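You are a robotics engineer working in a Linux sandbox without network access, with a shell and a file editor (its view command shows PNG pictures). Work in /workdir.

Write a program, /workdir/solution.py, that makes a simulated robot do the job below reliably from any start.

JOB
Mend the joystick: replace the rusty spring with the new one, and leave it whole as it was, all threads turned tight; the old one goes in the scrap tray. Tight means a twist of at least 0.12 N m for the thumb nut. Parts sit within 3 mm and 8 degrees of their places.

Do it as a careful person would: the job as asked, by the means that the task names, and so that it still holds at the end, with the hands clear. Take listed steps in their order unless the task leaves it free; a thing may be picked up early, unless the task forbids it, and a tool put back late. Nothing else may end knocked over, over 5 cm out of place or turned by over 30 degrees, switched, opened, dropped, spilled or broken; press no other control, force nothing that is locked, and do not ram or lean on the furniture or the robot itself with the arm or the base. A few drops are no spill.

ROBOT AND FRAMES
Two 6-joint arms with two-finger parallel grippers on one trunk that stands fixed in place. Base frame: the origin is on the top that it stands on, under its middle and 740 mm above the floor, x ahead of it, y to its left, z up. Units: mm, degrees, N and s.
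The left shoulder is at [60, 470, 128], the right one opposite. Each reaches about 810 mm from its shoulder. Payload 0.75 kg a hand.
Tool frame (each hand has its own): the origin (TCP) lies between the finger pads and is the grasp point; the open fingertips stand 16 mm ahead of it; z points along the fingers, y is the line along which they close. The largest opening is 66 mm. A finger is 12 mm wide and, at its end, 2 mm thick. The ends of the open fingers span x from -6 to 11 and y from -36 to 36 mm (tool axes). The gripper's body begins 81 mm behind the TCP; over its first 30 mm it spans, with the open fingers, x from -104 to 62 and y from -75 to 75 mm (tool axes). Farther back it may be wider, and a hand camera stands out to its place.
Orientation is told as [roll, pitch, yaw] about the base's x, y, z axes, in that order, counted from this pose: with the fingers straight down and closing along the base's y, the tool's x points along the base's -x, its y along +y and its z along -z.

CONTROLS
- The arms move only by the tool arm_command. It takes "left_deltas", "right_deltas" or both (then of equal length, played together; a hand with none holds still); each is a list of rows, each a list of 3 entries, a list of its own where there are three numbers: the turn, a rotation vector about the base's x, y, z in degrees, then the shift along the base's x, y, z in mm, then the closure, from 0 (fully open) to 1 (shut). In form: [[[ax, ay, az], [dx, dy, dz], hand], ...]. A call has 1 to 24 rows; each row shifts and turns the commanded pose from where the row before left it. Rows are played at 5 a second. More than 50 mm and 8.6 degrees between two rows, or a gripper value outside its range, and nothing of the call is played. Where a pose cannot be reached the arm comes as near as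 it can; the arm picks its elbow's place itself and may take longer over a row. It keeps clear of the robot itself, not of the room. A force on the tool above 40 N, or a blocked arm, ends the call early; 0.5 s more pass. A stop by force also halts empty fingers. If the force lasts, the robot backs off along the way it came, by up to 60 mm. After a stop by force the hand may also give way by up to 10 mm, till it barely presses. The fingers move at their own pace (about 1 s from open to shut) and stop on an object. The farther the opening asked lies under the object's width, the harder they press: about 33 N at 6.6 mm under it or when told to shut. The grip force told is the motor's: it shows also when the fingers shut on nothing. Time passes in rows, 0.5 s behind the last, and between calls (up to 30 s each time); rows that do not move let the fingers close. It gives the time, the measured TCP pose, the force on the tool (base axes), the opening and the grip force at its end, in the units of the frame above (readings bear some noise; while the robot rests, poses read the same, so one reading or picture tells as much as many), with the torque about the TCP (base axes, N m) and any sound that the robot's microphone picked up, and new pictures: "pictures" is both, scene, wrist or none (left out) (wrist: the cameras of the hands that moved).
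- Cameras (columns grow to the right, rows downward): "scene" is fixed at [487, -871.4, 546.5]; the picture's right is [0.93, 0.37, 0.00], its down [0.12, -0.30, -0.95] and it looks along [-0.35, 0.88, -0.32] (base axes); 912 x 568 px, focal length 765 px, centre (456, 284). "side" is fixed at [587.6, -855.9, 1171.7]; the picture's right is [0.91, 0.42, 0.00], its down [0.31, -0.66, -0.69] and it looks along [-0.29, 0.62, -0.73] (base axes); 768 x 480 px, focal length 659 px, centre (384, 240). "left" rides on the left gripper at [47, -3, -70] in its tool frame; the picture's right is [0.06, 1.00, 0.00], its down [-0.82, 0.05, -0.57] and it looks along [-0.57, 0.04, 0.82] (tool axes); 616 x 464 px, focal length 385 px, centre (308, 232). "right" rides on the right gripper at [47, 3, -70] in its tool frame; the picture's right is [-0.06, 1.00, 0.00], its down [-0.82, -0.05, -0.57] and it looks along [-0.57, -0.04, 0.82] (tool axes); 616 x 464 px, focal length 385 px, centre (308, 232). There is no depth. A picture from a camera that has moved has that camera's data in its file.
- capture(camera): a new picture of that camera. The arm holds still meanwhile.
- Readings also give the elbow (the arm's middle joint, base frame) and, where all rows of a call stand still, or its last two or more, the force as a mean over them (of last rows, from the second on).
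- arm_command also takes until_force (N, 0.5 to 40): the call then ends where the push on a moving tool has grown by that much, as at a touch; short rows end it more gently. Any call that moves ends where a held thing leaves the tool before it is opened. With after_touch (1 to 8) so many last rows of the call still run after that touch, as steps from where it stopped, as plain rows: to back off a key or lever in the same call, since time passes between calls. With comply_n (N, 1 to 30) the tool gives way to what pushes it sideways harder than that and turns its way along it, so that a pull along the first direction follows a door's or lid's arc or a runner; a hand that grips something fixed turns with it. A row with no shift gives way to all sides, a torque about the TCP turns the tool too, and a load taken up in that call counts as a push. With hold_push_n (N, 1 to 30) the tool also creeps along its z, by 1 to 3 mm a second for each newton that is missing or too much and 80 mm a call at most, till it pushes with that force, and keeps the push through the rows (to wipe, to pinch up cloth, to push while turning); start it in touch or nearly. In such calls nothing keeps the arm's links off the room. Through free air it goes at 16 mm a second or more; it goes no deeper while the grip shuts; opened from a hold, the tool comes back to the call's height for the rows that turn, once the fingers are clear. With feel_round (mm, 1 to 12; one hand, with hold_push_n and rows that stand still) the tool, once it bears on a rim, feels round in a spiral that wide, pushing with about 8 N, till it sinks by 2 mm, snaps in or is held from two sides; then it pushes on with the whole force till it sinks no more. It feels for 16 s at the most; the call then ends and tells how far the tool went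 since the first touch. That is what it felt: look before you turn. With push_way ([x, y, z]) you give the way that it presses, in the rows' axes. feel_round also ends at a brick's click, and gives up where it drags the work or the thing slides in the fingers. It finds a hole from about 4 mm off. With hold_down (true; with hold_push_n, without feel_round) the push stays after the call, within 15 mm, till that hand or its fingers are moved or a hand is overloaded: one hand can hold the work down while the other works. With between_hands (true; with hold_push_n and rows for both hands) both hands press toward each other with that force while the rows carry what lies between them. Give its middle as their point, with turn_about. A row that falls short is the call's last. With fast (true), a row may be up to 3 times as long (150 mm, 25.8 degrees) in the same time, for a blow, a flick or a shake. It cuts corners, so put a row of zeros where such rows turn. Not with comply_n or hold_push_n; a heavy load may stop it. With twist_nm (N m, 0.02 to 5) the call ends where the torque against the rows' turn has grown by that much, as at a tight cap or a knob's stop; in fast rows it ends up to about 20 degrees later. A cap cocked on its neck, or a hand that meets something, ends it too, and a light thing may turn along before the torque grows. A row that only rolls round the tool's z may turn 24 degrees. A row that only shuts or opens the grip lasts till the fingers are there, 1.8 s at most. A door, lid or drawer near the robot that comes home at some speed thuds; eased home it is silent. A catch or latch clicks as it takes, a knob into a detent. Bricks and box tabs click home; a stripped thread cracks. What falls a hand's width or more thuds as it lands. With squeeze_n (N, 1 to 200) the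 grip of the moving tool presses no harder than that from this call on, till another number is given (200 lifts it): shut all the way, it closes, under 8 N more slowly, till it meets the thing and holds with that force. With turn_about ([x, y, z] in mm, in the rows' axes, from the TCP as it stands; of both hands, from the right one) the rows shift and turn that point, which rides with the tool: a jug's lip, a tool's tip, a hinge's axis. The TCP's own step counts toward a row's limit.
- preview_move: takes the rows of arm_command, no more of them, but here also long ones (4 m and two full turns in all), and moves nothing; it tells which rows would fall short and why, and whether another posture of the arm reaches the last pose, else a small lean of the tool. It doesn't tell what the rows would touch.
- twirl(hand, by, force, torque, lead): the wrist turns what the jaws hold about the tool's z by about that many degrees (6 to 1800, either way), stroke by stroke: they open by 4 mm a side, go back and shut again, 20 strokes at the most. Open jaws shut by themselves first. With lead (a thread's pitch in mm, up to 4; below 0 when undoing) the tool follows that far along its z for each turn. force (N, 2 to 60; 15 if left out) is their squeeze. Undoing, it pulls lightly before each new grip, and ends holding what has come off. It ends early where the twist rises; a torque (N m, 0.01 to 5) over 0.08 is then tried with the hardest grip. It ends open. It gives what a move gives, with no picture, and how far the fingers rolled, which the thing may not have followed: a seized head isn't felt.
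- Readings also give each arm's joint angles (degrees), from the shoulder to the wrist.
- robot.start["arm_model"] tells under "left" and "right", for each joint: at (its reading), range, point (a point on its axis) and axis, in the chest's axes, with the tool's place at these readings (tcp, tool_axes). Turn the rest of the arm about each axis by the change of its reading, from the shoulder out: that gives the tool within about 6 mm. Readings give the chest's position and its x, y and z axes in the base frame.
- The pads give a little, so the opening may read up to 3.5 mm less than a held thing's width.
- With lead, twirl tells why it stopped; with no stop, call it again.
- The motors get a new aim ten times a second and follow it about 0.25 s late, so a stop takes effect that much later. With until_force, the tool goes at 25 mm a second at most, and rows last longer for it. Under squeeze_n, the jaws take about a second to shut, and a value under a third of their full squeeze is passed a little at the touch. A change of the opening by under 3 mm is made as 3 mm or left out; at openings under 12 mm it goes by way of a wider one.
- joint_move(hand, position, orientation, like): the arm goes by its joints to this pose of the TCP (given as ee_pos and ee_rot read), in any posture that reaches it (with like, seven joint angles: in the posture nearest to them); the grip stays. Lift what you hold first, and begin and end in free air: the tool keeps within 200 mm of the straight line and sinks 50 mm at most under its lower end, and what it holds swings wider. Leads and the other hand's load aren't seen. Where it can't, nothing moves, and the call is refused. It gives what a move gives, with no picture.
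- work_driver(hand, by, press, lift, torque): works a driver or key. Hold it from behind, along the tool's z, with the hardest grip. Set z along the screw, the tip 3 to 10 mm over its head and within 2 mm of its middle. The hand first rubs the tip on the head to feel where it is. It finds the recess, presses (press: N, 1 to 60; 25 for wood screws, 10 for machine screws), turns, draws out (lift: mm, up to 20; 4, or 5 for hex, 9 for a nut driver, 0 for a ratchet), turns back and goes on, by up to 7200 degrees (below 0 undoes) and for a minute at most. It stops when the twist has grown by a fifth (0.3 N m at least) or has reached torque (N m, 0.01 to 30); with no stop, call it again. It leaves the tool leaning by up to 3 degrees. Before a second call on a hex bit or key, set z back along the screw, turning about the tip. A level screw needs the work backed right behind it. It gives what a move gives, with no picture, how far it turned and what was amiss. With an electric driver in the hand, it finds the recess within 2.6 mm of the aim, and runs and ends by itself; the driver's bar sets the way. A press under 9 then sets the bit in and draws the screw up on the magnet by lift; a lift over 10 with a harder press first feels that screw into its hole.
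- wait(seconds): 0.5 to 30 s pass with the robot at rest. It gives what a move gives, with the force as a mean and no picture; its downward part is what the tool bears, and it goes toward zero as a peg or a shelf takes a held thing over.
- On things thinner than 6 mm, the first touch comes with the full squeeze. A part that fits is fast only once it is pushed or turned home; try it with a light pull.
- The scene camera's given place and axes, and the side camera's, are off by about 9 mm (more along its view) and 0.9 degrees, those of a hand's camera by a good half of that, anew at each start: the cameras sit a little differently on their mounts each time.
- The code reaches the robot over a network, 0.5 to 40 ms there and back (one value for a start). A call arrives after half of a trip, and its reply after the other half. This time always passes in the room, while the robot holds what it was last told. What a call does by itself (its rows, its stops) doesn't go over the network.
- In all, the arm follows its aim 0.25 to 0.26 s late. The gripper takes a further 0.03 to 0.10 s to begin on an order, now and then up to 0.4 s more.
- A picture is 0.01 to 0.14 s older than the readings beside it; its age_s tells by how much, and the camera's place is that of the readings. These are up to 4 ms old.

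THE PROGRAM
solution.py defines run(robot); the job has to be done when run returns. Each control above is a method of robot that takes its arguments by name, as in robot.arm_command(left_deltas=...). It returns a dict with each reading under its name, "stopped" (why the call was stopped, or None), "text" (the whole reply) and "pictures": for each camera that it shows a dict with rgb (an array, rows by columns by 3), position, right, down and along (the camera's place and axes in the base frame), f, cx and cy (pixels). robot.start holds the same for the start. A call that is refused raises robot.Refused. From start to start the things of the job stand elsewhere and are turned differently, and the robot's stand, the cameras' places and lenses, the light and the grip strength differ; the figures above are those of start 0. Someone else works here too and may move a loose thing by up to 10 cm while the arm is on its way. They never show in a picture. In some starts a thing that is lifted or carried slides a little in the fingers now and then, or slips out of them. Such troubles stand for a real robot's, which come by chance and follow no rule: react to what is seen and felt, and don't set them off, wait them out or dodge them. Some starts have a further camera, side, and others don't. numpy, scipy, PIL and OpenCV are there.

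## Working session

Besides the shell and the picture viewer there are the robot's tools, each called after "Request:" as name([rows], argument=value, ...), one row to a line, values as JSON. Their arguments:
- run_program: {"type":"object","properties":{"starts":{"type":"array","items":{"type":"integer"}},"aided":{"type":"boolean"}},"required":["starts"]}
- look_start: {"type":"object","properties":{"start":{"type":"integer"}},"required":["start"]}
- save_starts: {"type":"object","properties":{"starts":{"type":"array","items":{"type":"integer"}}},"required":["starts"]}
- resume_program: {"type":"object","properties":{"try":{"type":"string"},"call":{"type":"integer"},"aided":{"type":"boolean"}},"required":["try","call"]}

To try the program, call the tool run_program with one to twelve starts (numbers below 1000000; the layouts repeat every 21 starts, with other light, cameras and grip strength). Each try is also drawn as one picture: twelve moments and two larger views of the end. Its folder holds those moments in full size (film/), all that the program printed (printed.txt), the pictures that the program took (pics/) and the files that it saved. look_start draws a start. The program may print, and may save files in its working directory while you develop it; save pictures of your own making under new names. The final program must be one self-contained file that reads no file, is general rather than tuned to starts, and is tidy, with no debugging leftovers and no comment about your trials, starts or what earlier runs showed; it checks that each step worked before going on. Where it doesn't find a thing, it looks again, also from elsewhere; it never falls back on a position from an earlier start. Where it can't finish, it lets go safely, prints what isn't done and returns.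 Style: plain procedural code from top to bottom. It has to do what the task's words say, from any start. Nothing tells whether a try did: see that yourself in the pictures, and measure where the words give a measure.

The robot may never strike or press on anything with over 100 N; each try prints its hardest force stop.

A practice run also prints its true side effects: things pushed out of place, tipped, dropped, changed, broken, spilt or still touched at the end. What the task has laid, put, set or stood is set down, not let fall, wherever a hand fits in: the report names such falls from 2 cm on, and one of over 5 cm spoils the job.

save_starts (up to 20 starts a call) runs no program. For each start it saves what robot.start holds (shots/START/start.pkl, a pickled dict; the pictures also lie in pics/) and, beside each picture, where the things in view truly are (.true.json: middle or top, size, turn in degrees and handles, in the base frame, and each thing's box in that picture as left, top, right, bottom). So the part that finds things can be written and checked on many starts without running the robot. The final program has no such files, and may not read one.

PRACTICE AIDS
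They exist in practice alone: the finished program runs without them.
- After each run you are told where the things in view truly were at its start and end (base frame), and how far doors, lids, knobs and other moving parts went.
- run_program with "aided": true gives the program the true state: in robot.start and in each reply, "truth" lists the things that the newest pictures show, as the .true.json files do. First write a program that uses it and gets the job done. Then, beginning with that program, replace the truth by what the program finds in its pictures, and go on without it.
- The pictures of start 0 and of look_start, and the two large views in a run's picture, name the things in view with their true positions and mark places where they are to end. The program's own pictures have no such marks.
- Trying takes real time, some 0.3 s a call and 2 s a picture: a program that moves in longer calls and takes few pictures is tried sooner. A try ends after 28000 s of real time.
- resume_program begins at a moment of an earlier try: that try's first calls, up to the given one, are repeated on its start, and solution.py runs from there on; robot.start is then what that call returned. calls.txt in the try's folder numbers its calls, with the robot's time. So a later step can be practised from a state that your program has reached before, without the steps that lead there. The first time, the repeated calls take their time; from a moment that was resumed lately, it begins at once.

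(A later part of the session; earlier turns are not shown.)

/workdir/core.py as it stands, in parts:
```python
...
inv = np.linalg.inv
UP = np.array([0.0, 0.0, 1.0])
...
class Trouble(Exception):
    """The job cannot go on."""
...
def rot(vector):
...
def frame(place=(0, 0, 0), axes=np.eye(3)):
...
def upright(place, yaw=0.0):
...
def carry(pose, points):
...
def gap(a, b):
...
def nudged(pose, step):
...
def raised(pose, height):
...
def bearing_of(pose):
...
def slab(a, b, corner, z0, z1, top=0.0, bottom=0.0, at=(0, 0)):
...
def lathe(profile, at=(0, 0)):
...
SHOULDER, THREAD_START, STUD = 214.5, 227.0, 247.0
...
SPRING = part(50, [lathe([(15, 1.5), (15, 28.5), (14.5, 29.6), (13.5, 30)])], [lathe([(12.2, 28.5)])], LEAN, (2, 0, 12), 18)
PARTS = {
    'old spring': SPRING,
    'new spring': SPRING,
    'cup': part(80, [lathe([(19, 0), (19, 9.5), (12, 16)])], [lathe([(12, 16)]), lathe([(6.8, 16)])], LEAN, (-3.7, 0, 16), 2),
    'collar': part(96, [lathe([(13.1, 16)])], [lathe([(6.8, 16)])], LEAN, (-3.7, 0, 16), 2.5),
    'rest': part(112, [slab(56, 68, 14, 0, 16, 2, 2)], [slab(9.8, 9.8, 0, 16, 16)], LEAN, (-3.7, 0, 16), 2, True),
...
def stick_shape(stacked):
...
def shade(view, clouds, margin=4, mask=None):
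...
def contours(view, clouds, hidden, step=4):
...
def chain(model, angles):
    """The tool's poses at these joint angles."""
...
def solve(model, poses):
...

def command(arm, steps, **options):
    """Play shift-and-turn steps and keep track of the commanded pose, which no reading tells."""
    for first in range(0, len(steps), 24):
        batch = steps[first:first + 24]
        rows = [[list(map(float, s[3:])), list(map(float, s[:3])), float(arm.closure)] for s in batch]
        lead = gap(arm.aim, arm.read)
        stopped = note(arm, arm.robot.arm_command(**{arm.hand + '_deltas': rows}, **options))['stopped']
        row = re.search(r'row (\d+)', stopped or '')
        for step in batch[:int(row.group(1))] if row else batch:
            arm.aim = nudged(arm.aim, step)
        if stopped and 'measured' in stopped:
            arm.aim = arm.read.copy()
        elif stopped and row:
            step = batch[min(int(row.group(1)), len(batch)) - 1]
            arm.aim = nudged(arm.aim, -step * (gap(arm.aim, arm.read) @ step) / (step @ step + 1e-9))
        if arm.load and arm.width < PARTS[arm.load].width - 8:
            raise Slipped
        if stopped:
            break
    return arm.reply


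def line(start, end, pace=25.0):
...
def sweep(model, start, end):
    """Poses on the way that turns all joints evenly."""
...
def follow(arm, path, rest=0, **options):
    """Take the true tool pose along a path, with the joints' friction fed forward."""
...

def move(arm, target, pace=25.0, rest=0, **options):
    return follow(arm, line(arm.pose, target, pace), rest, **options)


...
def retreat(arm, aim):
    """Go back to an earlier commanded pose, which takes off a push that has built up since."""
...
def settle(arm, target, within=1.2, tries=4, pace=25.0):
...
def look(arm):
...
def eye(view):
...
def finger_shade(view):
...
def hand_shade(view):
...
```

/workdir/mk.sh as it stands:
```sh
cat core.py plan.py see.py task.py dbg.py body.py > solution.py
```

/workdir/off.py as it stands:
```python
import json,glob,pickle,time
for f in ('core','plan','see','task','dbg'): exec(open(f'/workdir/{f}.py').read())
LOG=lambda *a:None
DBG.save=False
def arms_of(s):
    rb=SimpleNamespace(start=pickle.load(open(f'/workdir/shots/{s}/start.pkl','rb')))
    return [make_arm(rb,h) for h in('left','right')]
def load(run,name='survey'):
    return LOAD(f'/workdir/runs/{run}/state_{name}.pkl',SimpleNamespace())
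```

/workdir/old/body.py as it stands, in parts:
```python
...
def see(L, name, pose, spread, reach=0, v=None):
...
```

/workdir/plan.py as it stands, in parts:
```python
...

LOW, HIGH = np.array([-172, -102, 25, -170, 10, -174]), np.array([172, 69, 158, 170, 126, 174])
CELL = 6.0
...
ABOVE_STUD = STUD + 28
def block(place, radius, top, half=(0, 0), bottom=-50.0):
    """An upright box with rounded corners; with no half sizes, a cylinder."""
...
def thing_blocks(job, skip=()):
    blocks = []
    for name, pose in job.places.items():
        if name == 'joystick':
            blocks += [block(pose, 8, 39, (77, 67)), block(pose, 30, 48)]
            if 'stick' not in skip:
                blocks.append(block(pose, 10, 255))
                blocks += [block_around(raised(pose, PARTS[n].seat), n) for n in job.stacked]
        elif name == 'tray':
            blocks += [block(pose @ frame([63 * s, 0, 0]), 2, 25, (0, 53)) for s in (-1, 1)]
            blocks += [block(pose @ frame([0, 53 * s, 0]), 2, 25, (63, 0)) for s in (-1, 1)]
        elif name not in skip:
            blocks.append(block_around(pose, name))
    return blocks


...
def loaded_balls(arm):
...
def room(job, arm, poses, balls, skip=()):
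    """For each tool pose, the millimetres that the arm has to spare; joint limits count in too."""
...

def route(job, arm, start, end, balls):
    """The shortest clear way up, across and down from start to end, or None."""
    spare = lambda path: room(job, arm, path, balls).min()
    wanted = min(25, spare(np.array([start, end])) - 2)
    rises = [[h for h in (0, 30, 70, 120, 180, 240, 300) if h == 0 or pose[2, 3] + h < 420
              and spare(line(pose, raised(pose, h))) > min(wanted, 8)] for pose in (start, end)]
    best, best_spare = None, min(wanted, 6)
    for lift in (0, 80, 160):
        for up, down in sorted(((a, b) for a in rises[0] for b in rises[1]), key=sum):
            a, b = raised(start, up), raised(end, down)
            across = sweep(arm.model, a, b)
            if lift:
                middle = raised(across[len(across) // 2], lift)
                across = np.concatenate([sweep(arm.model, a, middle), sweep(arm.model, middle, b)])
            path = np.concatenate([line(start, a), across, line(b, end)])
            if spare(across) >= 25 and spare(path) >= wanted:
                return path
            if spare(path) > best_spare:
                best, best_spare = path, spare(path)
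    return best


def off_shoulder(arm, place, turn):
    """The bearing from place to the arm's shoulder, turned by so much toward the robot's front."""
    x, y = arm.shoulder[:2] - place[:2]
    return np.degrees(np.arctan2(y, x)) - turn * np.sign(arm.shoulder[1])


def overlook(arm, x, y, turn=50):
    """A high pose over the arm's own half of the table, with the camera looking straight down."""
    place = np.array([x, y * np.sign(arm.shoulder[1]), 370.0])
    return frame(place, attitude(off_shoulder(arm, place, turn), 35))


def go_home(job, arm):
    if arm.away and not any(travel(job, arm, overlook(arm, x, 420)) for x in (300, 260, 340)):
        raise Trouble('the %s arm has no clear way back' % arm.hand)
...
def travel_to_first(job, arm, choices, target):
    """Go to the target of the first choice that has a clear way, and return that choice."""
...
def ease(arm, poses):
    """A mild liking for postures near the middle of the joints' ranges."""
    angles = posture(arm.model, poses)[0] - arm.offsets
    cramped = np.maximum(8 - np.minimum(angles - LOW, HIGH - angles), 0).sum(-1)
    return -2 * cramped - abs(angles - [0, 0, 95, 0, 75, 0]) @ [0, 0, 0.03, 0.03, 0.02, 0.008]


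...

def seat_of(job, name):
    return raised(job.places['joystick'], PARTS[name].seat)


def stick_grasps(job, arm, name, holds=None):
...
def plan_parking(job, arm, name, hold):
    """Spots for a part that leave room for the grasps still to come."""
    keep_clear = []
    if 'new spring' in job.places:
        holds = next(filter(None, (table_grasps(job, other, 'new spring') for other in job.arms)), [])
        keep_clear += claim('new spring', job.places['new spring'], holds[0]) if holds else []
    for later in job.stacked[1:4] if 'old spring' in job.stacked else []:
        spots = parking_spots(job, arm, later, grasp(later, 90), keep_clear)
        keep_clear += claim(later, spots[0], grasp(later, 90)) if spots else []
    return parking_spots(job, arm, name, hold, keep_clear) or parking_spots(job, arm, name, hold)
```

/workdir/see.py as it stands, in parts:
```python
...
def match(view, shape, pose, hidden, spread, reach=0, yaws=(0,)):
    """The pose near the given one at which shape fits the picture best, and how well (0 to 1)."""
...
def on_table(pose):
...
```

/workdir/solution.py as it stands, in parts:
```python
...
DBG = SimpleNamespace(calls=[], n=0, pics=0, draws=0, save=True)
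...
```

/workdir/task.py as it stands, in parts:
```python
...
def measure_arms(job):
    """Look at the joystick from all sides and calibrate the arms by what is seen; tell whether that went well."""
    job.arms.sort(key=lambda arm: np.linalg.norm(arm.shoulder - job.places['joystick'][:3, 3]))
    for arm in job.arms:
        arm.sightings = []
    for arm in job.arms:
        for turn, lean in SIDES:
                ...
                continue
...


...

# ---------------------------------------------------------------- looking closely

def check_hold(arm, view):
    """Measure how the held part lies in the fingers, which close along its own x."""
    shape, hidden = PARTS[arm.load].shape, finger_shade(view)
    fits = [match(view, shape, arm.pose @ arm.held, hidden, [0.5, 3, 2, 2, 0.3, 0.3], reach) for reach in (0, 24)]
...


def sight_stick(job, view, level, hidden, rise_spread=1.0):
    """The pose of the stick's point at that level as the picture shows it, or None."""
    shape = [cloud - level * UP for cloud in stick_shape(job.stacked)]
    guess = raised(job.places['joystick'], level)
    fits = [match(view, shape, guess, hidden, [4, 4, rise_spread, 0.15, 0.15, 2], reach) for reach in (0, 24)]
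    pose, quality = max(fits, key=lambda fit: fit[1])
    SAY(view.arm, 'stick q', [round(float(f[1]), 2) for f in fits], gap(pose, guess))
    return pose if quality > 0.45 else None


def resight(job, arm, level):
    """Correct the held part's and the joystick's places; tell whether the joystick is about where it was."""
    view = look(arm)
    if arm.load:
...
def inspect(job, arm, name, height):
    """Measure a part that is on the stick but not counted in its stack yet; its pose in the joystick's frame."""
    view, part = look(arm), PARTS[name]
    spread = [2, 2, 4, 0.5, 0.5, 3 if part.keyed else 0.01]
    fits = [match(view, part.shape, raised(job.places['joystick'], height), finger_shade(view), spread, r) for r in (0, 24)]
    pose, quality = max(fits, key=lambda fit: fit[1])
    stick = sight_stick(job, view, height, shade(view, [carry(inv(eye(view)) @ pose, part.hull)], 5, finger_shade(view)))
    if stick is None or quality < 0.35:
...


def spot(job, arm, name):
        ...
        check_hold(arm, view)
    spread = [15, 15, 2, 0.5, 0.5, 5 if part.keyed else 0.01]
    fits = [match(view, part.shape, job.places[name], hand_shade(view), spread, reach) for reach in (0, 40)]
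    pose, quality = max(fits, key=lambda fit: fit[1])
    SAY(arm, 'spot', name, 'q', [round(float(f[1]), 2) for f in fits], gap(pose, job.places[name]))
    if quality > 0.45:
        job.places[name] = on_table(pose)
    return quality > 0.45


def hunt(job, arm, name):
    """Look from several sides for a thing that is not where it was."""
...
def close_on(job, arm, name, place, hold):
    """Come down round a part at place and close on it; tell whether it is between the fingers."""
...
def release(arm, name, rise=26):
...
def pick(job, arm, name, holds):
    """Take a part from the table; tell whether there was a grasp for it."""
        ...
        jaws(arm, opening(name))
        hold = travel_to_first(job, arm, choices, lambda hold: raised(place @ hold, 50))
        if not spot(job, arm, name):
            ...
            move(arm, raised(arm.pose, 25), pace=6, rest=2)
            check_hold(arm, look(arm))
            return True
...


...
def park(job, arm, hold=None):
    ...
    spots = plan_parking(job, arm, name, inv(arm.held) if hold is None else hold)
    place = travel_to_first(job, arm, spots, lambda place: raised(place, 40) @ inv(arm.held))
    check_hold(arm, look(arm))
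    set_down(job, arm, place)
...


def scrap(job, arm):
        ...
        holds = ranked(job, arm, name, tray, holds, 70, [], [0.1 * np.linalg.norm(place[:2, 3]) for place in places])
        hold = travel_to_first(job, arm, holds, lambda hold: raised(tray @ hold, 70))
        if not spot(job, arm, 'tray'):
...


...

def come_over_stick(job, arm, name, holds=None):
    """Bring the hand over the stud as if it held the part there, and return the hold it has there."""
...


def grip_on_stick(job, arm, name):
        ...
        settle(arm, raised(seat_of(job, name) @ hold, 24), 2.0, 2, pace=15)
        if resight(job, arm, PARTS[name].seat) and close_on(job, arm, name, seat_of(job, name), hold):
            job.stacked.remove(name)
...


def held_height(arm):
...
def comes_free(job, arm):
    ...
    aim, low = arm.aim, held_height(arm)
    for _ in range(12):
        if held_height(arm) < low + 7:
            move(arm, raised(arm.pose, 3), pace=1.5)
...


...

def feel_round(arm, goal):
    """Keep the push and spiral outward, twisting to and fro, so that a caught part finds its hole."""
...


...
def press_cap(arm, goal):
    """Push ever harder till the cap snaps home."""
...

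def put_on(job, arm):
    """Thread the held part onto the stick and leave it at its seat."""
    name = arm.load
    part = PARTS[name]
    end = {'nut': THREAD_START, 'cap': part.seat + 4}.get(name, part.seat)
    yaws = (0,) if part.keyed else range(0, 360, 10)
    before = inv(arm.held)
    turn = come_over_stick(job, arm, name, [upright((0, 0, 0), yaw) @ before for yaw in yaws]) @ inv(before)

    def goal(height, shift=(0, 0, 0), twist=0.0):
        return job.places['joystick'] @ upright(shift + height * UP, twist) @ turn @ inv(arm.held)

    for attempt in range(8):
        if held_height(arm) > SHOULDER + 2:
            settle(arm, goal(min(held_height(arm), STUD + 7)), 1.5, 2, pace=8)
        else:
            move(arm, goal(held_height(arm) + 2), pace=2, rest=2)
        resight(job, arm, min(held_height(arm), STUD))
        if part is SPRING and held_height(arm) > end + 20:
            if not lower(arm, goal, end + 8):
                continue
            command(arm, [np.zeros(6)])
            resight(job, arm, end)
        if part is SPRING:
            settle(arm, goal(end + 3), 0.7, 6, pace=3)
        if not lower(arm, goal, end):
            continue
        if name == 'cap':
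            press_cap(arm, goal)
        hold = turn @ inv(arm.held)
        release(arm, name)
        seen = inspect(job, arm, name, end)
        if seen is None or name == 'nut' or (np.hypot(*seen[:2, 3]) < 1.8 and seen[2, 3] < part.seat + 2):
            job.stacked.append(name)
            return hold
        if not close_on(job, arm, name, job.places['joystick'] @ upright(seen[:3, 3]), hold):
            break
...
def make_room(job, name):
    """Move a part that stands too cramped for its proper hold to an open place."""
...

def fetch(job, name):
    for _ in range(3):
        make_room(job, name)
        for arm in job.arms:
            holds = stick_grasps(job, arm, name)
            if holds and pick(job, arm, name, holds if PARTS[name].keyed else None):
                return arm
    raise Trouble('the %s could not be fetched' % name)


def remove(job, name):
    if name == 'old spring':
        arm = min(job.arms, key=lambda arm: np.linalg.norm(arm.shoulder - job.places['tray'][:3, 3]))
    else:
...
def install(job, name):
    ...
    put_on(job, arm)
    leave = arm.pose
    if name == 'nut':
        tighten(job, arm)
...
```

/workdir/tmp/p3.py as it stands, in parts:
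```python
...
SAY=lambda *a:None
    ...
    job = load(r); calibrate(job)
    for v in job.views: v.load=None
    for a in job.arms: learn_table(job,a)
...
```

View /workdir/tmp/m.png

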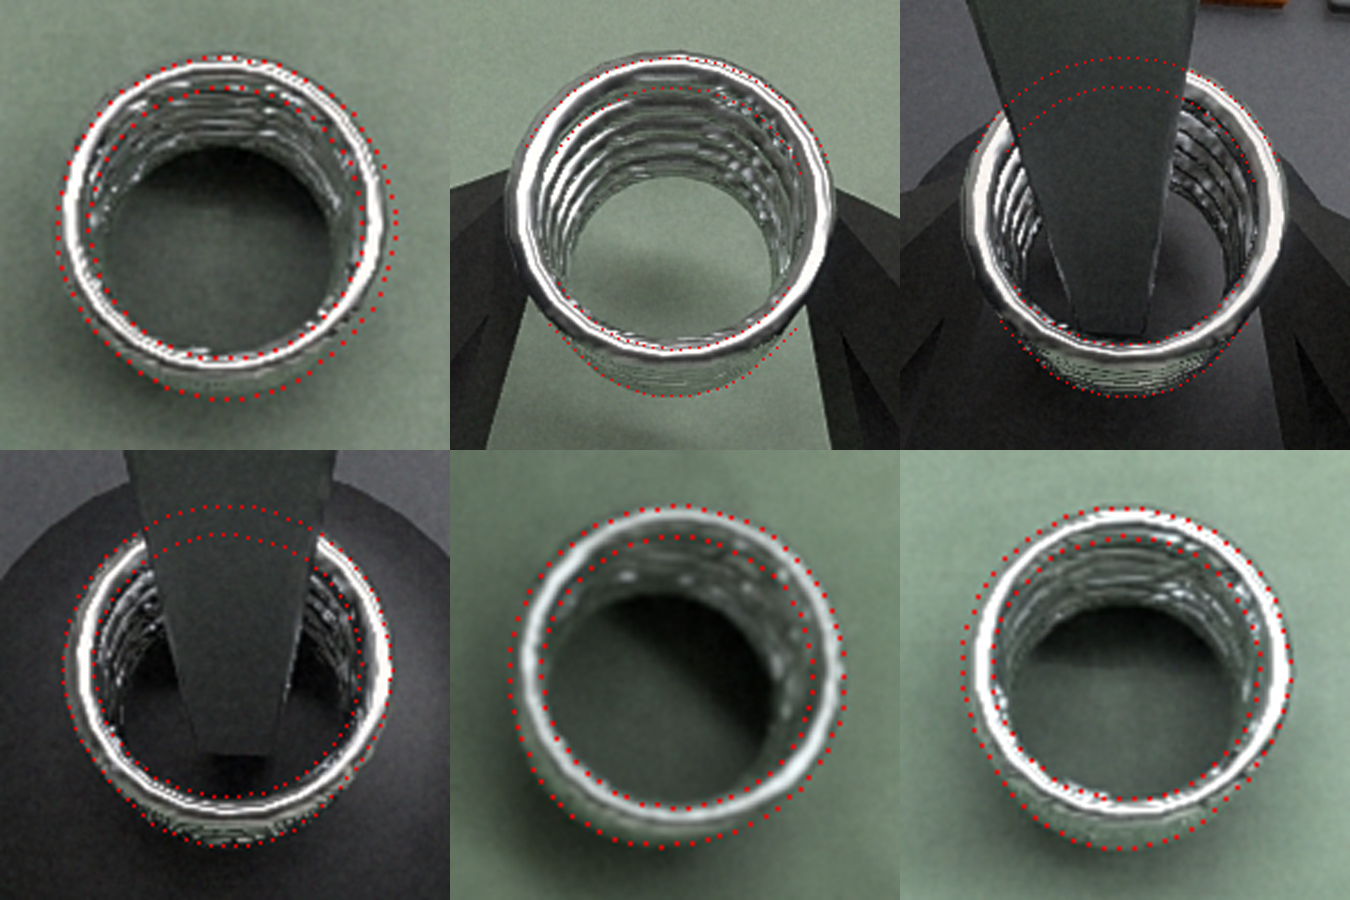

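```bash
cd /workdir && cat > ed.py <<'EOF'
import re
def sub(f, old, new, count=1):
    s=open('/workdir/'+f).read()
    assert s.count(old)>=1, ('missing', f, old[:80])
    assert count!=1 or s.count(old)==1, ('many', f, old[:80])
    open('/workdir/'+f,'w').write(s.replace(old,new))
def func(f, name, new):
    s=open('/workdir/'+f).read()
    m=re.search(r'^def %s\(.*?(?=\n\n\n|\Z)'%name, s, re.S|re.M); assert m,(f,name)
    tail=s[m.end():] or '\n'
    if not new.strip(): tail=tail.lstrip('\n')
    open('/workdir/'+f,'w').write(s[:m.start()]+new.strip('\n')+tail)
EOF
python3 - <<'EOF'
from ed import *
sub('core.py','''        if stopped and 'measured' in stopped:
            arm.aim = arm.read.copy()
''','''        if stopped and 'measured' in stopped:
            arm.aim = arm.read.copy()
        elif 'out of reach' in arm.reply['text']:
            arm.aim = nudged(arm.read, lead)
''')
sub('core.py','''def command(arm, steps, **options):''','''def as_rows(arm, steps):
    return {arm.hand + '_deltas': [[list(map(float, s[3:])), list(map(float, s[:3])), float(arm.closure)] for s in steps]}


def command(arm, steps, **options):''')
sub('core.py','''        rows = [[list(map(float, s[3:])), list(map(float, s[:3])), float(arm.closure)] for s in batch]
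''','')
sub('core.py',"arm.robot.arm_command(**{arm.hand + '_deltas': rows}, **options)","arm.robot.arm_command(**as_rows(arm, batch), **options)")
sub('core.py','''def move(arm, target''','''def in_reach(arm, path):
    """Whether the robot would take the hand along the path without meeting itself or a joint's limit."""
    path = path[np.linspace(0, len(path) - 1, min(len(path), 24)).round().astype(int)]
    aims = chain(arm.model, solve(arm.model, path) - arm.offsets)
    steps = gap(aims, np.concatenate([[arm.aim], aims[:-1]]))
    text = arm.robot.preview_move(**as_rows(arm, steps))['text']
    if 'every row is in reach' not in text: SAY(arm, 'preview', text[:300])
    return 'every row is in reach' in text


def move(arm, target''')
sub('plan.py','np.array([172, 69, 158, 170, 126, 174])','np.array([172, 69, 151, 170, 126, 174])')
sub('plan.py',"blocks.append(block(pose, 10, 255))","blocks.append(block(pose, 8, STUD))")
func('plan.py','route','''
def route(job, arm, start, end, balls):
    """A clear way from start to end: straight up, across by the joints, by a detour if need be, and straight down."""
    spare = lambda poses: room(job, arm, poses, balls)

    def exits(pose):
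        least = min(spare(pose) - 2, 8)
        tops = [raised(pose, h) for h in (0, 15, 35, 70, 120, 180, 240, 300) if h == 0 or pose[2, 3] + h < 420]
        return [top for top in tops if spare(top) > 12 and spare(line(pose, top, 12)).min() > least]

    def crossing(a, b):
        path = sweep(arm.model, a, b)
        away = np.linalg.norm(path[:, None, :3, 3] - [a[:3, 3], b[:3, 3]], axis=2)
        wanted = np.minimum((spare(np.array([a, b])) + 0.1 * away).min(1) - 3, 22)
        return (wanted - spare(path)).max(), path

    def first_clear(pairs):
        return next((path for lack, path in (crossing(a, b) for a, b in pairs) if lack <= 0), None), pairs

    def join(pairs):
        return next(((a, path) for a, b in pairs for lack, path in [crossing(a, b)] if lack <= 0), None)

    ups, downs = exits(start), exits(end)
    direct = join(sorted(((a, b) for a in ups for b in downs), key=lambda pair: pair[0][2, 3] + pair[1][2, 3]))
    if direct:
        return np.concatenate([line(start, direct[0]), direct[1], line(direct[1][-1], end)])
    middle = solve(arm.model, np.array([start, end])).mean(0)
    strays = np.random.default_rng(0).normal(size=(300, 6)) * np.linspace(0.3, 1.3, 300)[:, None] * [20, 25, 25, 30, 30, 20]
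    vias = chain(arm.model, np.clip(middle + strays, LOW + 3, HIGH - 3))
    for via in vias[(spare(vias) > 30) & (vias[:, 2, 3] > 150) & (vias[:, 2, 2] < -0.3)][:25]:
        out = join([(a, via) for a in ups])
        back = out and join([(via, b) for b in downs])
        if back:
            return np.concatenate([line(start, out[0]), out[1], back[1], line(back[1][-1], end)])
    return None
'''.replace('''    def first_clear(pairs):
        return next((path for lack, path in (crossing(a, b) for a, b in pairs) if lack <= 0), None), pairs

''','').replace('''    def crossing(a, b):
        path = sweep(arm.model, a, b)
        away = np.linalg.norm(path[:, None, :3, 3] - [a[:3, 3], b[:3, 3]], axis=2)
        wanted = np.minimum((spare(np.array([a, b])) + 0.1 * away).min(1) - 3, 22)
        return (wanted - spare(path)).max(), path

    def join(pairs):
        return next(((a, path) for a, b in pairs for lack, path in [crossing(a, b)] if lack <= 0), None)
''','''    def join(pairs):
        for a, b in pairs:
            path = sweep(arm.model, a, b)
            away = np.linalg.norm(path[:, None, :3, 3] - [a[:3, 3], b[:3, 3]], axis=2)
            if (spare(path) > np.minimum((spare(np.array([a, b])) + 0.1 * away).min(1) - 3, 22)).all():
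                return a, path
        return None
'''))
func('plan.py','travel','''
def travel(job, arm, target, drop=0):
    """Go to target by a clear way, if there is one and the hand can come down from there by drop."""
    balls = loaded_balls(arm)
    path = route(job, arm, arm.pose, target, balls) if room(job, arm, target, balls) > 0 else None
    if path is None:
        SAY(arm, 'no route to', target[:3, 3], round(bearing_of(target)), 'room', room(job, arm, np.array([arm.pose, target]), balls))
        return False
    for other in job.arms:
        if other is not arm:
            go_home(job, other)
    if not in_reach(arm, np.concatenate([path, line(target, raised(target, -drop), 40)])):
        return False
    arm.away = True
    for piece in np.array_split(path, len(path) // 12 + 1):
        miss = follow(arm, piece)
        if np.linalg.norm(miss[:3]) > 25 or np.linalg.norm(miss[3:]) > 10:
            raise Trouble('the %s arm was held up on its way' % arm.hand)
    move(arm, target, rest=2)
    return True
''')
func('plan.py','travel_to_first','''
def come_over(job, arm, place, holds, height):
    """Go to that height over the first of the holds on place that has a clear way, and return this hold."""
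    for hold in holds[:12]:
        if travel(job, arm, raised(place @ hold, height), height):
            return hold
    raise Trouble('the %s arm has no clear way to its next place' % arm.hand)
''')
sub('plan.py','''    return -2 * cramped - abs''','''    stretched = np.maximum(abs(angles[..., 2] - 107) - 35, 0)
    return -2 * cramped - 0.3 * stretched - abs''')

func('task.py','check_hold','''
def likelier(view, shape, pose, hidden, spread, reach):
    """Fit shape where it should be and in a wider search; the first fit counts unless the second is clearly better."""
    near, far = match(view, shape, pose, hidden, np.minimum(spread, [2, 2, 2, 0.5, 0.5, 2])), match(view, shape, pose, hidden, spread, reach)
    DBG.q = [round(float(f[1]), 2) for f in (near, far)]
    return far if far[1] > near[1] + 0.07 else near


def fit_part(job, view, name, pose, spread):
    """Fit a part that is in the hand or on the shaft, which hides some of it."""
    stick, top = job.places['joystick'], pose[2, 3] + PARTS[name].top - 4
    shaft = [slab(9, 9, 0, top, SHOULDER)] * bool(top < SHOULDER) + [lathe([(3, top), (3, STUD)])] * bool(top < STUD)
    threaded = np.linalg.norm((pose - stick)[:2, 3]) < 12
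    hidden = shade(view, [carry(inv(eye(view)) @ stick, cloud) for cloud in shaft if threaded], 5, finger_shade(view))
    return likelier(view, PARTS[name].shape, pose, hidden, spread, 24)


def check_hold(job, view):
    """Measure how the held part lies in the fingers, which close along its own x."""
    arm = view.arm
    pose, quality = fit_part(job, view, arm.load, arm.pose @ arm.held, [0.5, 3, 3, 3, 0.3, 0.3])
    SAY(arm, 'hold', arm.load, DBG.q, gap(inv(arm.pose @ arm.held) @ pose, np.eye(4)))
    if quality > 0.35:
        arm.held = view.held = inv(arm.pose) @ pose


def stick_in_sight(job, view, camera, hidden):
    """How many points of the joystick's outline a camera there would see."""
    return len(contours(view, [carry(inv(camera) @ job.places['joystick'], c) for c in stick_shape(job.stacked)], hidden)[0])
''')
func('task.py','sight_stick','''
def sight_stick(job, view, level, hidden, rise_spread=1.0):
    """The pose of the stick's point at that level as the picture shows it; None if it is not there."""
    shape = [cloud - level * UP for cloud in stick_shape(job.stacked)]
    guess = raised(job.places['joystick'], level)
    seen = stick_in_sight(job, view, eye(view), hidden)
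    if seen < ENOUGH_POINTS:
        SAY(view.arm, 'stick hidden', seen)
        return guess
    pose, quality = likelier(view, shape, guess, hidden, [5, 5, rise_spread, 0.15, 0.15, 3], 24)
    SAY(view.arm, 'stick', seen, DBG.q, gap(pose, guess))
    return pose if quality > 0.5 else None
''')
sub('task.py','''looking closely
''','''looking closely

ENOUGH_POINTS = 120

''')
func('task.py','resight','''
def resight(job, view, level):
    """Correct the held part's and the joystick's places; tell whether the joystick is about where it was."""
    if view.load:
        check_hold(job, view)
    pose = sight_stick(job, view, level, hand_shade(view))
    if pose is not None:
        job.places['joystick'] = on_table(pose)
    return pose is not None
''')
sub('task.py','''    spread = [2, 2, 4, 0.5, 0.5, 3 if part.keyed else 0.01]
    fits = [match(view, part.shape, raised(job.places['joystick'], height), finger_shade(view), spread, r) for r in (0, 24)]
    pose, quality = max(fits, key=lambda fit: fit[1])
''','''    pose, quality = fit_part(job, view, name, raised(job.places['joystick'], height), [3, 3, 5, 0.5, 0.5, 3 if part.keyed else 0.01])
''')
sub('task.py','''    spread = [15, 15, 2, 0.5, 0.5, 5 if part.keyed else 0.01]
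    fits = [match(view, part.shape, job.places[name], hand_shade(view), spread, reach) for reach in (0, 40)]
    pose, quality = max(fits, key=lambda fit: fit[1])
    SAY(arm, 'spot', name, 'q', [round(float(f[1]), 2) for f in fits], gap(pose, job.places[name]))
    if quality > 0.45:
        job.places[name] = on_table(pose)
    return quality > 0.45
''','''    pose, quality = likelier(view, part.shape, job.places[name], hand_shade(view), [15, 15, 2, 0.5, 0.5, 5 if part.keyed else 0.01], 40)
    SAY(arm, 'spot', name, DBG.q, gap(pose, job.places[name]))
    if quality > 0.4:
        job.places[name] = on_table(pose)
    return quality > 0.4
''')
sub('task.py','check_hold(arm, view)','check_hold(job, view)',2)
sub('task.py','check_hold(arm, look(arm))','check_hold(job, look(arm))',2)
sub('task.py','''hold = travel_to_first(job, arm, choices, lambda hold: raised(place @ hold, 50))''','''hold = come_over(job, arm, place, choices, 50)''')
sub('task.py','''    place = travel_to_first(job, arm, spots, lambda place: raised(place, 40) @ inv(arm.held))
''','''    place = come_over(job, arm, np.eye(4), [place @ inv(arm.held) for place in spots], 40) @ arm.held
''')
sub('task.py','''hold = travel_to_first(job, arm, holds, lambda hold: raised(tray @ hold, 70))''','''hold = come_over(job, arm, tray, holds, 70)''')
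func('task.py','come_over_stick','''
def clear_view(job, arm):
    """A picture of the joystick from here, or from a little aside if the held part hides it."""
    view = look(arm)
    in_sight = lambda tool: stick_in_sight(job, view, tool @ arm.camera, hand_shade(view))
    if in_sight(arm.pose) < 1.3 * ENOUGH_POINTS:
        asides = [frame(rot((bearing_of(arm.pose) + turn) * UP) @ [far, 0, 0]) @ arm.pose for turn in range(0, 360, 45) for far in (35, 60)]
        asides = [tool for tool in asides if room(job, arm, line(arm.pose, tool, 12), loaded_balls(arm)).min() > 10]
        if asides:
            move(arm, max(asides, key=in_sight), pace=15, rest=2)
            view = look(arm)
    return view


def come_over_stick(job, arm, name, holds=None):
    """Bring the hand over the stud as if it held the part there, and return the hold it has there."""
    for _ in range(4):
        before = job.places['joystick']
        hold = come_over(job, arm, seat_of(job, name), stick_grasps(job, arm, name, holds), ABOVE_STUD - PARTS[name].seat)
        if not resight(job, clear_view(job, arm), STUD):
            hunt(job, arm, 'joystick')
        elif np.linalg.norm(gap(job.places['joystick'], before)) < 12:
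            move(arm, raised(job.places['joystick'], ABOVE_STUD - 5) @ hold, pace=15)
            return hold
    raise Trouble('the joystick could not be reached')
''')
sub('task.py',"if resight(job, arm, PARTS[name].seat) and","if resight(job, look(arm), PARTS[name].seat) and")
sub('task.py',"    for _ in range(12):\n        if held_height(arm) < low + 7:","    for _ in range(20):\n        if held_height(arm) < low + 7 and not arm.reply['stopped']:")
func('task.py','feel_round','')
func('task.py','lower','''
def lower(job, arm, goal, end):
    """Slide the held part down the shaft till its underside is at end, trying round about where it catches."""
    catches = [] if PARTS[arm.load] is SPRING else [STUD, SHOULDER]
    probes = [(rot(turn * UP) @ [far, 0, 0], twist) for far, step in ((0, 180), (0.9, 60), (1.8, 45), (2.8, 40))
              for turn, twist in zip(range(0, 360, step), [0, 2.5, -2.5] * 3)]
    failures = 0
    while held_height(arm) > end + 0.5:
        now, aim = held_height(arm), arm.aim
        shift, twist = probes[failures]
        target = max([end - 1, now - 14] + [catch + 3 if now > catch + 5 else catch - 4.5 for catch in catches if now > catch - 3])
        if target - 3 in catches:
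            settle(arm, goal(target, shift, twist), 0.9, 3, pace=5)
        elif move(arm, goal(target, shift, twist), pace=3)[2] < -1.5 and target > end:
            move(arm, goal(target, shift, twist), pace=3)
        astray = gap(arm.pose, goal(target))
        SAY(arm, '  down', round(target, 1), astray, 'F', arm.force)
        if astray[2] > (2.0 if target > end else 3.8):
            caught, failures = held_height(arm), failures + 1
            retreat(arm, aim)
            if failures == len(probes):
                raise Trouble('the %s does not go down the shaft' % arm.load)
            command(arm, [np.zeros(6)])
            (resight(job, look(arm), caught) if failures == 1 else check_hold(job, look(arm)))
            settle(arm, goal(max(held_height(arm), caught + 1.5), *probes[failures]), 0.7, 3, pace=3)
        elif target < end:
            break
        elif catches and target < STUD and target - 3 not in catches:
            off = astray[:3] * [1, 1, 0] - shift
            give = shift + off * max(1 - 1.2 / np.linalg.norm(off), 0)
            job.places['joystick'], failures = frame(give) @ job.places['joystick'], 0
''')
func('task.py','put_on','''
def put_on(job, arm):
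    """Thread the held part onto the stick and leave it at its seat."""
    name = arm.load
    part = PARTS[name]
    end = {'nut': THREAD_START, 'cap': part.seat + 4}.get(name, part.seat)
    yaws = (0,) if part.keyed else range(0, 360, 10)
    before = inv(arm.held)
    turn = come_over_stick(job, arm, name, [upright((0, 0, 0), yaw) @ before for yaw in yaws]) @ inv(before)

    def goal(height, shift=np.zeros(3), twist=0.0):
        return frame(shift) @ job.places['joystick'] @ upright(height * UP, twist) @ turn @ inv(arm.held)

    move(arm, goal(STUD + 7), pace=8, rest=2)
    resight(job, look(arm), STUD)
    for attempt in range(5):
        if part is SPRING:
            lower(job, arm, goal, end + 7)
            move(arm, goal(end + 5), pace=3, rest=2)
            resight(job, look(arm), end)
            settle(arm, goal(end + 2), 0.6, 6, pace=3)
        lower(job, arm, goal, end)
        if name == 'cap':
            press_cap(arm, goal)
        hold = turn @ inv(arm.held)
        release(arm, name)
        seen = inspect(job, arm, name, end)
        tolerance = 1.2 + 0.3 * attempt if part is SPRING else 2.5
        if seen is None or name == 'nut' or (np.hypot(*seen[:2, 3]) < tolerance and seen[2, 3] < part.seat + 2.5):
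            job.stacked.append(name)
            return
        place = job.places['joystick'] @ upright([*seen[:2, 3], part.seat if part is SPRING else seen[2, 3]])
        if not close_on(job, arm, name, place, hold):
            break
    raise Trouble('the %s does not go onto its seat' % name)
''')
func('task.py','fetch','''
def fetch(job, name):
    """Pick a part up with a hold that suits the stick too, and return the arm that has it."""
    for _ in range(3):
        make_room(job, name)
        for arm in nearest_first(job, name) if name == 'new spring' else job.arms:
            holds = stick_grasps(job, arm, name)
            if holds and pick(job, arm, name, holds if PARTS[name].keyed else None):
                return arm
    raise Trouble('the %s could not be fetched' % name)
''')
sub('task.py',"arm = min(job.arms, key=lambda arm: np.linalg.norm(arm.shoulder - job.places['tray'][:3, 3]))","arm = nearest_first(job, 'tray')[0]")
sub('task.py',"job.arms.sort(key=lambda arm: np.linalg.norm(arm.shoulder - job.places['joystick'][:3, 3]))","job.arms = nearest_first(job, 'joystick')")
sub('plan.py','def seat_of(','''def nearest_first(job, name):
    return sorted(job.arms, key=lambda arm: np.linalg.norm(arm.shoulder - job.places[name][:3, 3]))


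def seat_of(''')
sub('plan.py',"for other in job.arms)), [])","for other in nearest_first(job, 'new spring'))), [])")
sub('task.py',"    leave = arm.pose\n","")
sub('see.py',"""    if quality > 0.45:
        job.places[name] = on_table(pose)
    return quality > 0.45""","""    if quality > 0.4:
        job.places[name] = on_table(pose)
    return quality > 0.4""")
EOF
sh mk.sh; python3 -m pyflakes solution.py 2>/dev/null | head; sed -i 's/for v in job.views: v.load=None/for v in job.views: v.load=None/' tmp/p3.py; python3 tmp/p3.py; cat > tmp/d1.py <<'EOF'
exec(open('/workdir/off.py').read())
c=pickle.load(open('runs/030_start5/log.pkl','rb')); job=load('030_start5','install_rest'); L=job.arms[0]; p=c[-1]['pose']
L.pose=p; L.load='rest'; L.held=inv(p)@raised(job.places.pop('rest'),25); L.width=55
end=raised(job.places['joystick'],ABOVE_STUD)@inv(L.held); balls=loaded_balls(L)
t=time.time(); r=route(job,L,p,end,balls); print(time.time()-t, room(job,L,r,balls).round())
EOF
python3 tmp/d1.py
```

```text
cap l@-80>0/32 nut l@-80>0/33 head l@0>0/37 grip l@0>0/33 rest l@0>4/43 coll l@0>0/31 cup l@0>1/43 old  l@0 tray 24 12.0 new l 5
11.788642168045044
cap l@-79>0/41 nut l@-79>0/34 head l@1>0/48 grip l@1>0/28 rest l@1>0/42 coll l@-19>0/30 cup l@-19>0/31 old  r@-59 tray 39 17.0 new l 0 new r 0
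5.79409122467041
cap l@-80>0/28 nut l@-80>0/30 head l@-0>0/39 grip l@-0>0/26 rest l@-0>0/30 coll l@160>0/31 cup l@60>0/34 old  r@-30 tray 46 17.0 new l 5
6.296416759490967
0.43174052238464355 [ 26.  26.  21.  21.  24.  25.  31.  42.  50.  64.  74.  87.  97. 110.  95.  82.  67.  52.  39.  33.  34.  21.]
```

```bash
cd /workdir && sh mk.sh && python3 -c "import ast;ast.parse(open('solution.py').read())"
```

```text
(no output)
```

Request:
run_program(starts=[1,0,3,5])

```text
start 1: the program ran to its end; ended at 1260 s after 956 calls; force stops 0; side effects: none; picture: runs/031_start1/film.png
truly, at the start (base frame, mm): new spring middle [22.0, 248.0, 15.0], turned -38.0 degrees; spring cup middle [150.0, 100.0, 88.0], turned -90.0 degrees; spacer collar middle [150.0, 100.0, 104.0], turned -90.0 degrees; hand rest middle [150.0, 100.0, 120.0], turned -90.0 degrees; rubber grip middle [150.0, 100.0, 158.0], turned -90.0 degrees; stick head middle [148.0, 100.0, 204.0], turned -90.0 degrees; thumb nut middle [150.0, 100.0, 229.0], turned -90.0 degrees; end cap middle [150.0, 100.0, 246.0], turned -90.0 degrees; rusty spring middle [150.0, 100.0, 65.0], turned -90.0 degrees; scrap top [80.0, -200.0, 4.0], turned -90.0 degrees; pliers middle [453.0, -443.0, 8.0], turned -75.0 degrees; joystick leaflet middle [484.0, 341.0, 133.0], turned -96.0 degrees; torch middle [600.0, -400.0, 22.0], turned -100.0 degrees; joystick base middle [150.0, 100.0, 123.0], turned -90.0 degrees
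truly, at the end (base frame, mm): new spring middle [152.0, 102.0, 65.0], turned -37.0 degrees; spring cup middle [150.0, 103.0, 88.0], turned -88.0 degrees; spacer collar middle [151.0, 104.0, 104.0], turned -89.0 degrees; hand rest middle [151.0, 103.0, 120.0], turned -89.0 degrees; rubber grip middle [151.0, 103.0, 158.0], turned -89.0 degrees; stick head middle [150.0, 103.0, 204.0], turned -89.0 degrees; thumb nut middle [151.0, 103.0, 229.0], turned 147.0 degrees; end cap middle [151.0, 103.0, 246.0], turned -89.0 degrees; rusty spring middle [67.0, -199.0, 19.0], turned -43.0 degrees; scrap top [80.0, -200.0, 4.0], turned -90.0 degrees; joystick leaflet middle [484.0, 341.0, 133.0], turned -96.0 degrees; pliers middle [453.0, -443.0, 8.0], turned -75.0 degrees
done

start 0: the program ran to its end; ended at 1405 s after 1044 calls; force stops 0; side effects: none; picture: runs/031_start0/film.png
truly, at the start (base frame, mm): new spring middle [247.0, -160.0, 15.0], turned 172.0 degrees; spring cup middle [150.0, 100.0, 88.0], turned 90.0 degrees; spacer collar middle [150.0, 100.0, 104.0], turned 90.0 degrees; hand rest middle [150.0, 100.0, 120.0], turned 90.0 degrees; rubber grip middle [150.0, 100.0, 158.0], turned 90.0 degrees; stick head middle [152.0, 100.0, 204.0], turned 90.0 degrees; thumb nut middle [150.0, 100.0, 229.0], turned 90.0 degrees; end cap middle [150.0, 100.0, 246.0], turned 90.0 degrees; rusty spring middle [150.0, 100.0, 65.0], turned 90.0 degrees; scrap top [220.0, 400.0, 4.0], turned 90.0 degrees; scrap tray middle [220.0, 400.0, 13.0], turned 90.0 degrees
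truly, at the end (base frame, mm): new spring middle [148.0, 104.0, 65.0], turned -18.0 degrees; spring cup middle [147.0, 105.0, 88.0], turned 96.0 degrees; spacer collar middle [148.0, 105.0, 104.0], turned 89.0 degrees; hand rest middle [148.0, 105.0, 120.0], turned 89.0 degrees; rubber grip middle [148.0, 105.0, 158.0], turned 90.0 degrees; stick head middle [149.0, 105.0, 204.0], turned 91.0 degrees; thumb nut middle [148.0, 105.0, 229.0], turned -52.0 degrees; end cap middle [148.0, 105.0, 246.0], turned 119.0 degrees; rusty spring middle [209.0, 400.0, 19.0], turned 136.0 degrees; scrap top [220.0, 400.0, 4.0], turned 90.0 degrees; scrap tray middle [220.0, 400.0, 13.0], turned 90.0 degrees
done

start 3: the program ran to its end; ended at 1297 s after 996 calls; force stops 0; side effects: none; picture: runs/031_start3/film.png
truly, at the start (base frame, mm): new spring middle [97.0, 287.0, 15.0], turned -51.0 degrees; spring cup middle [100.0, 150.0, 88.0], turned -90.0 degrees; spacer collar middle [100.0, 150.0, 104.0], turned -90.0 degrees; hand rest middle [100.0, 150.0, 120.0], turned -90.0 degrees; rubber grip middle [100.0, 150.0, 158.0], turned -90.0 degrees; stick head middle [98.0, 150.0, 204.0], turned -90.0 degrees; thumb nut middle [100.0, 150.0, 229.0], turned -90.0 degrees; end cap middle [100.0, 150.0, 246.0], turned -90.0 degrees; rusty spring middle [100.0, 150.0, 65.0], turned -90.0 degrees; scrap top [30.0, -150.0, 4.0], turned -90.0 degrees; pliers middle [403.0, -393.0, 8.0], turned -75.0 degrees; joystick leaflet middle [389.0, 527.0, 133.0], turned -102.0 degrees; torch middle [550.0, -350.0, 22.0], turned -100.0 degrees; joystick base middle [100.0, 150.0, 123.0], turned -90.0 degrees
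truly, at the end (base frame, mm): new spring middle [100.0, 153.0, 65.0], turned -7.0 degrees; spring cup middle [99.0, 154.0, 88.0], turned -81.0 degrees; spacer collar middle [99.0, 153.0, 104.0], turned -91.0 degrees; hand rest middle [99.0, 153.0, 120.0], turned -90.0 degrees; rubber grip middle [99.0, 153.0, 158.0], turned -91.0 degrees; stick head middle [98.0, 153.0, 204.0], turned -90.0 degrees; thumb nut middle [99.0, 153.0, 229.0], turned 128.0 degrees; end cap middle [99.0, 153.0, 246.0], turned -68.0 degrees; rusty spring middle [17.0, -150.0, 19.0], turned -11.0 degrees; scrap top [30.0, -150.0, 4.0], turned -90.0 degrees; joystick leaflet middle [389.0, 527.0, 133.0], turned -102.0 degrees; pliers middle [403.0, -393.0, 8.0], turned -75.0 degrees; torch middle [550.0, -350.0, 22.0], turned -100.0 degrees
done

start 5: the program ran to its end; ended at 630 s after 488 calls; force stops 0; side effects: none; picture: runs/031_start5/film.png
truly, at the start (base frame, mm): new spring middle [14.0, 248.0, 15.0], turned -48.0 degrees; spring cup middle [150.0, 50.0, 88.0], turned -90.0 degrees; spacer collar middle [150.0, 50.0, 104.0], turned -90.0 degrees; hand rest middle [150.0, 50.0, 120.0], turned -90.0 degrees; rubber grip middle [150.0, 50.0, 158.0], turned -90.0 degrees; stick head middle [148.0, 50.0, 204.0], turned -90.0 degrees; thumb nut middle [150.0, 50.0, 229.0], turned -90.0 degrees; end cap middle [150.0, 50.0, 246.0], turned -90.0 degrees; rusty spring middle [150.0, 50.0, 65.0], turned -90.0 degrees; scrap top [80.0, -250.0, 4.0], turned -90.0 degrees; joystick leaflet middle [383.0, 339.0, 133.0], turned -89.0 degrees; pliers middle [453.0, -493.0, 8.0], turned -75.0 degrees; joystick base middle [150.0, 50.0, 123.0], turned -90.0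 degrees; torch middle [600.0, -450.0, 22.0], turned -100.0 degrees; scrap tray middle [80.0, -250.0, 13.0], turned -90.0 degrees
truly, at the end (base frame, mm): new spring middle [14.0, 248.0, 15.0], turned -48.0 degrees; spring cup middle [129.0, 324.0, 8.0], turned 60.0 degrees; spacer collar middle [236.0, 289.0, 8.0], turned -39.0 degrees; hand rest middle [346.0, -143.0, 8.0], turned 20.0 degrees; rubber grip middle [273.0, 91.0, 30.0], turned -160.0 degrees; stick head middle [20.0, 107.0, 16.0], turned -60.0 degrees; thumb nut middle [77.0, -92.0, 8.0], turned 109.0 degrees; end cap middle [37.0, 161.0, 8.0], turned -22.0 degrees; rusty spring middle [152.0, 52.0, 65.0], turned -89.0 degrees; scrap top [80.0, -250.0, 4.0], turned -90.0 degrees; joystick leaflet middle [383.0, 339.0, 133.0], turned -89.0 degrees; joystick base middle [152.0, 52.0, 123.0], turned -89.0 degrees; pliers middle [453.0, -493.0, 8.0], turned -75.0 degrees
FAILED Trouble('the left arm has no clear way back')
```

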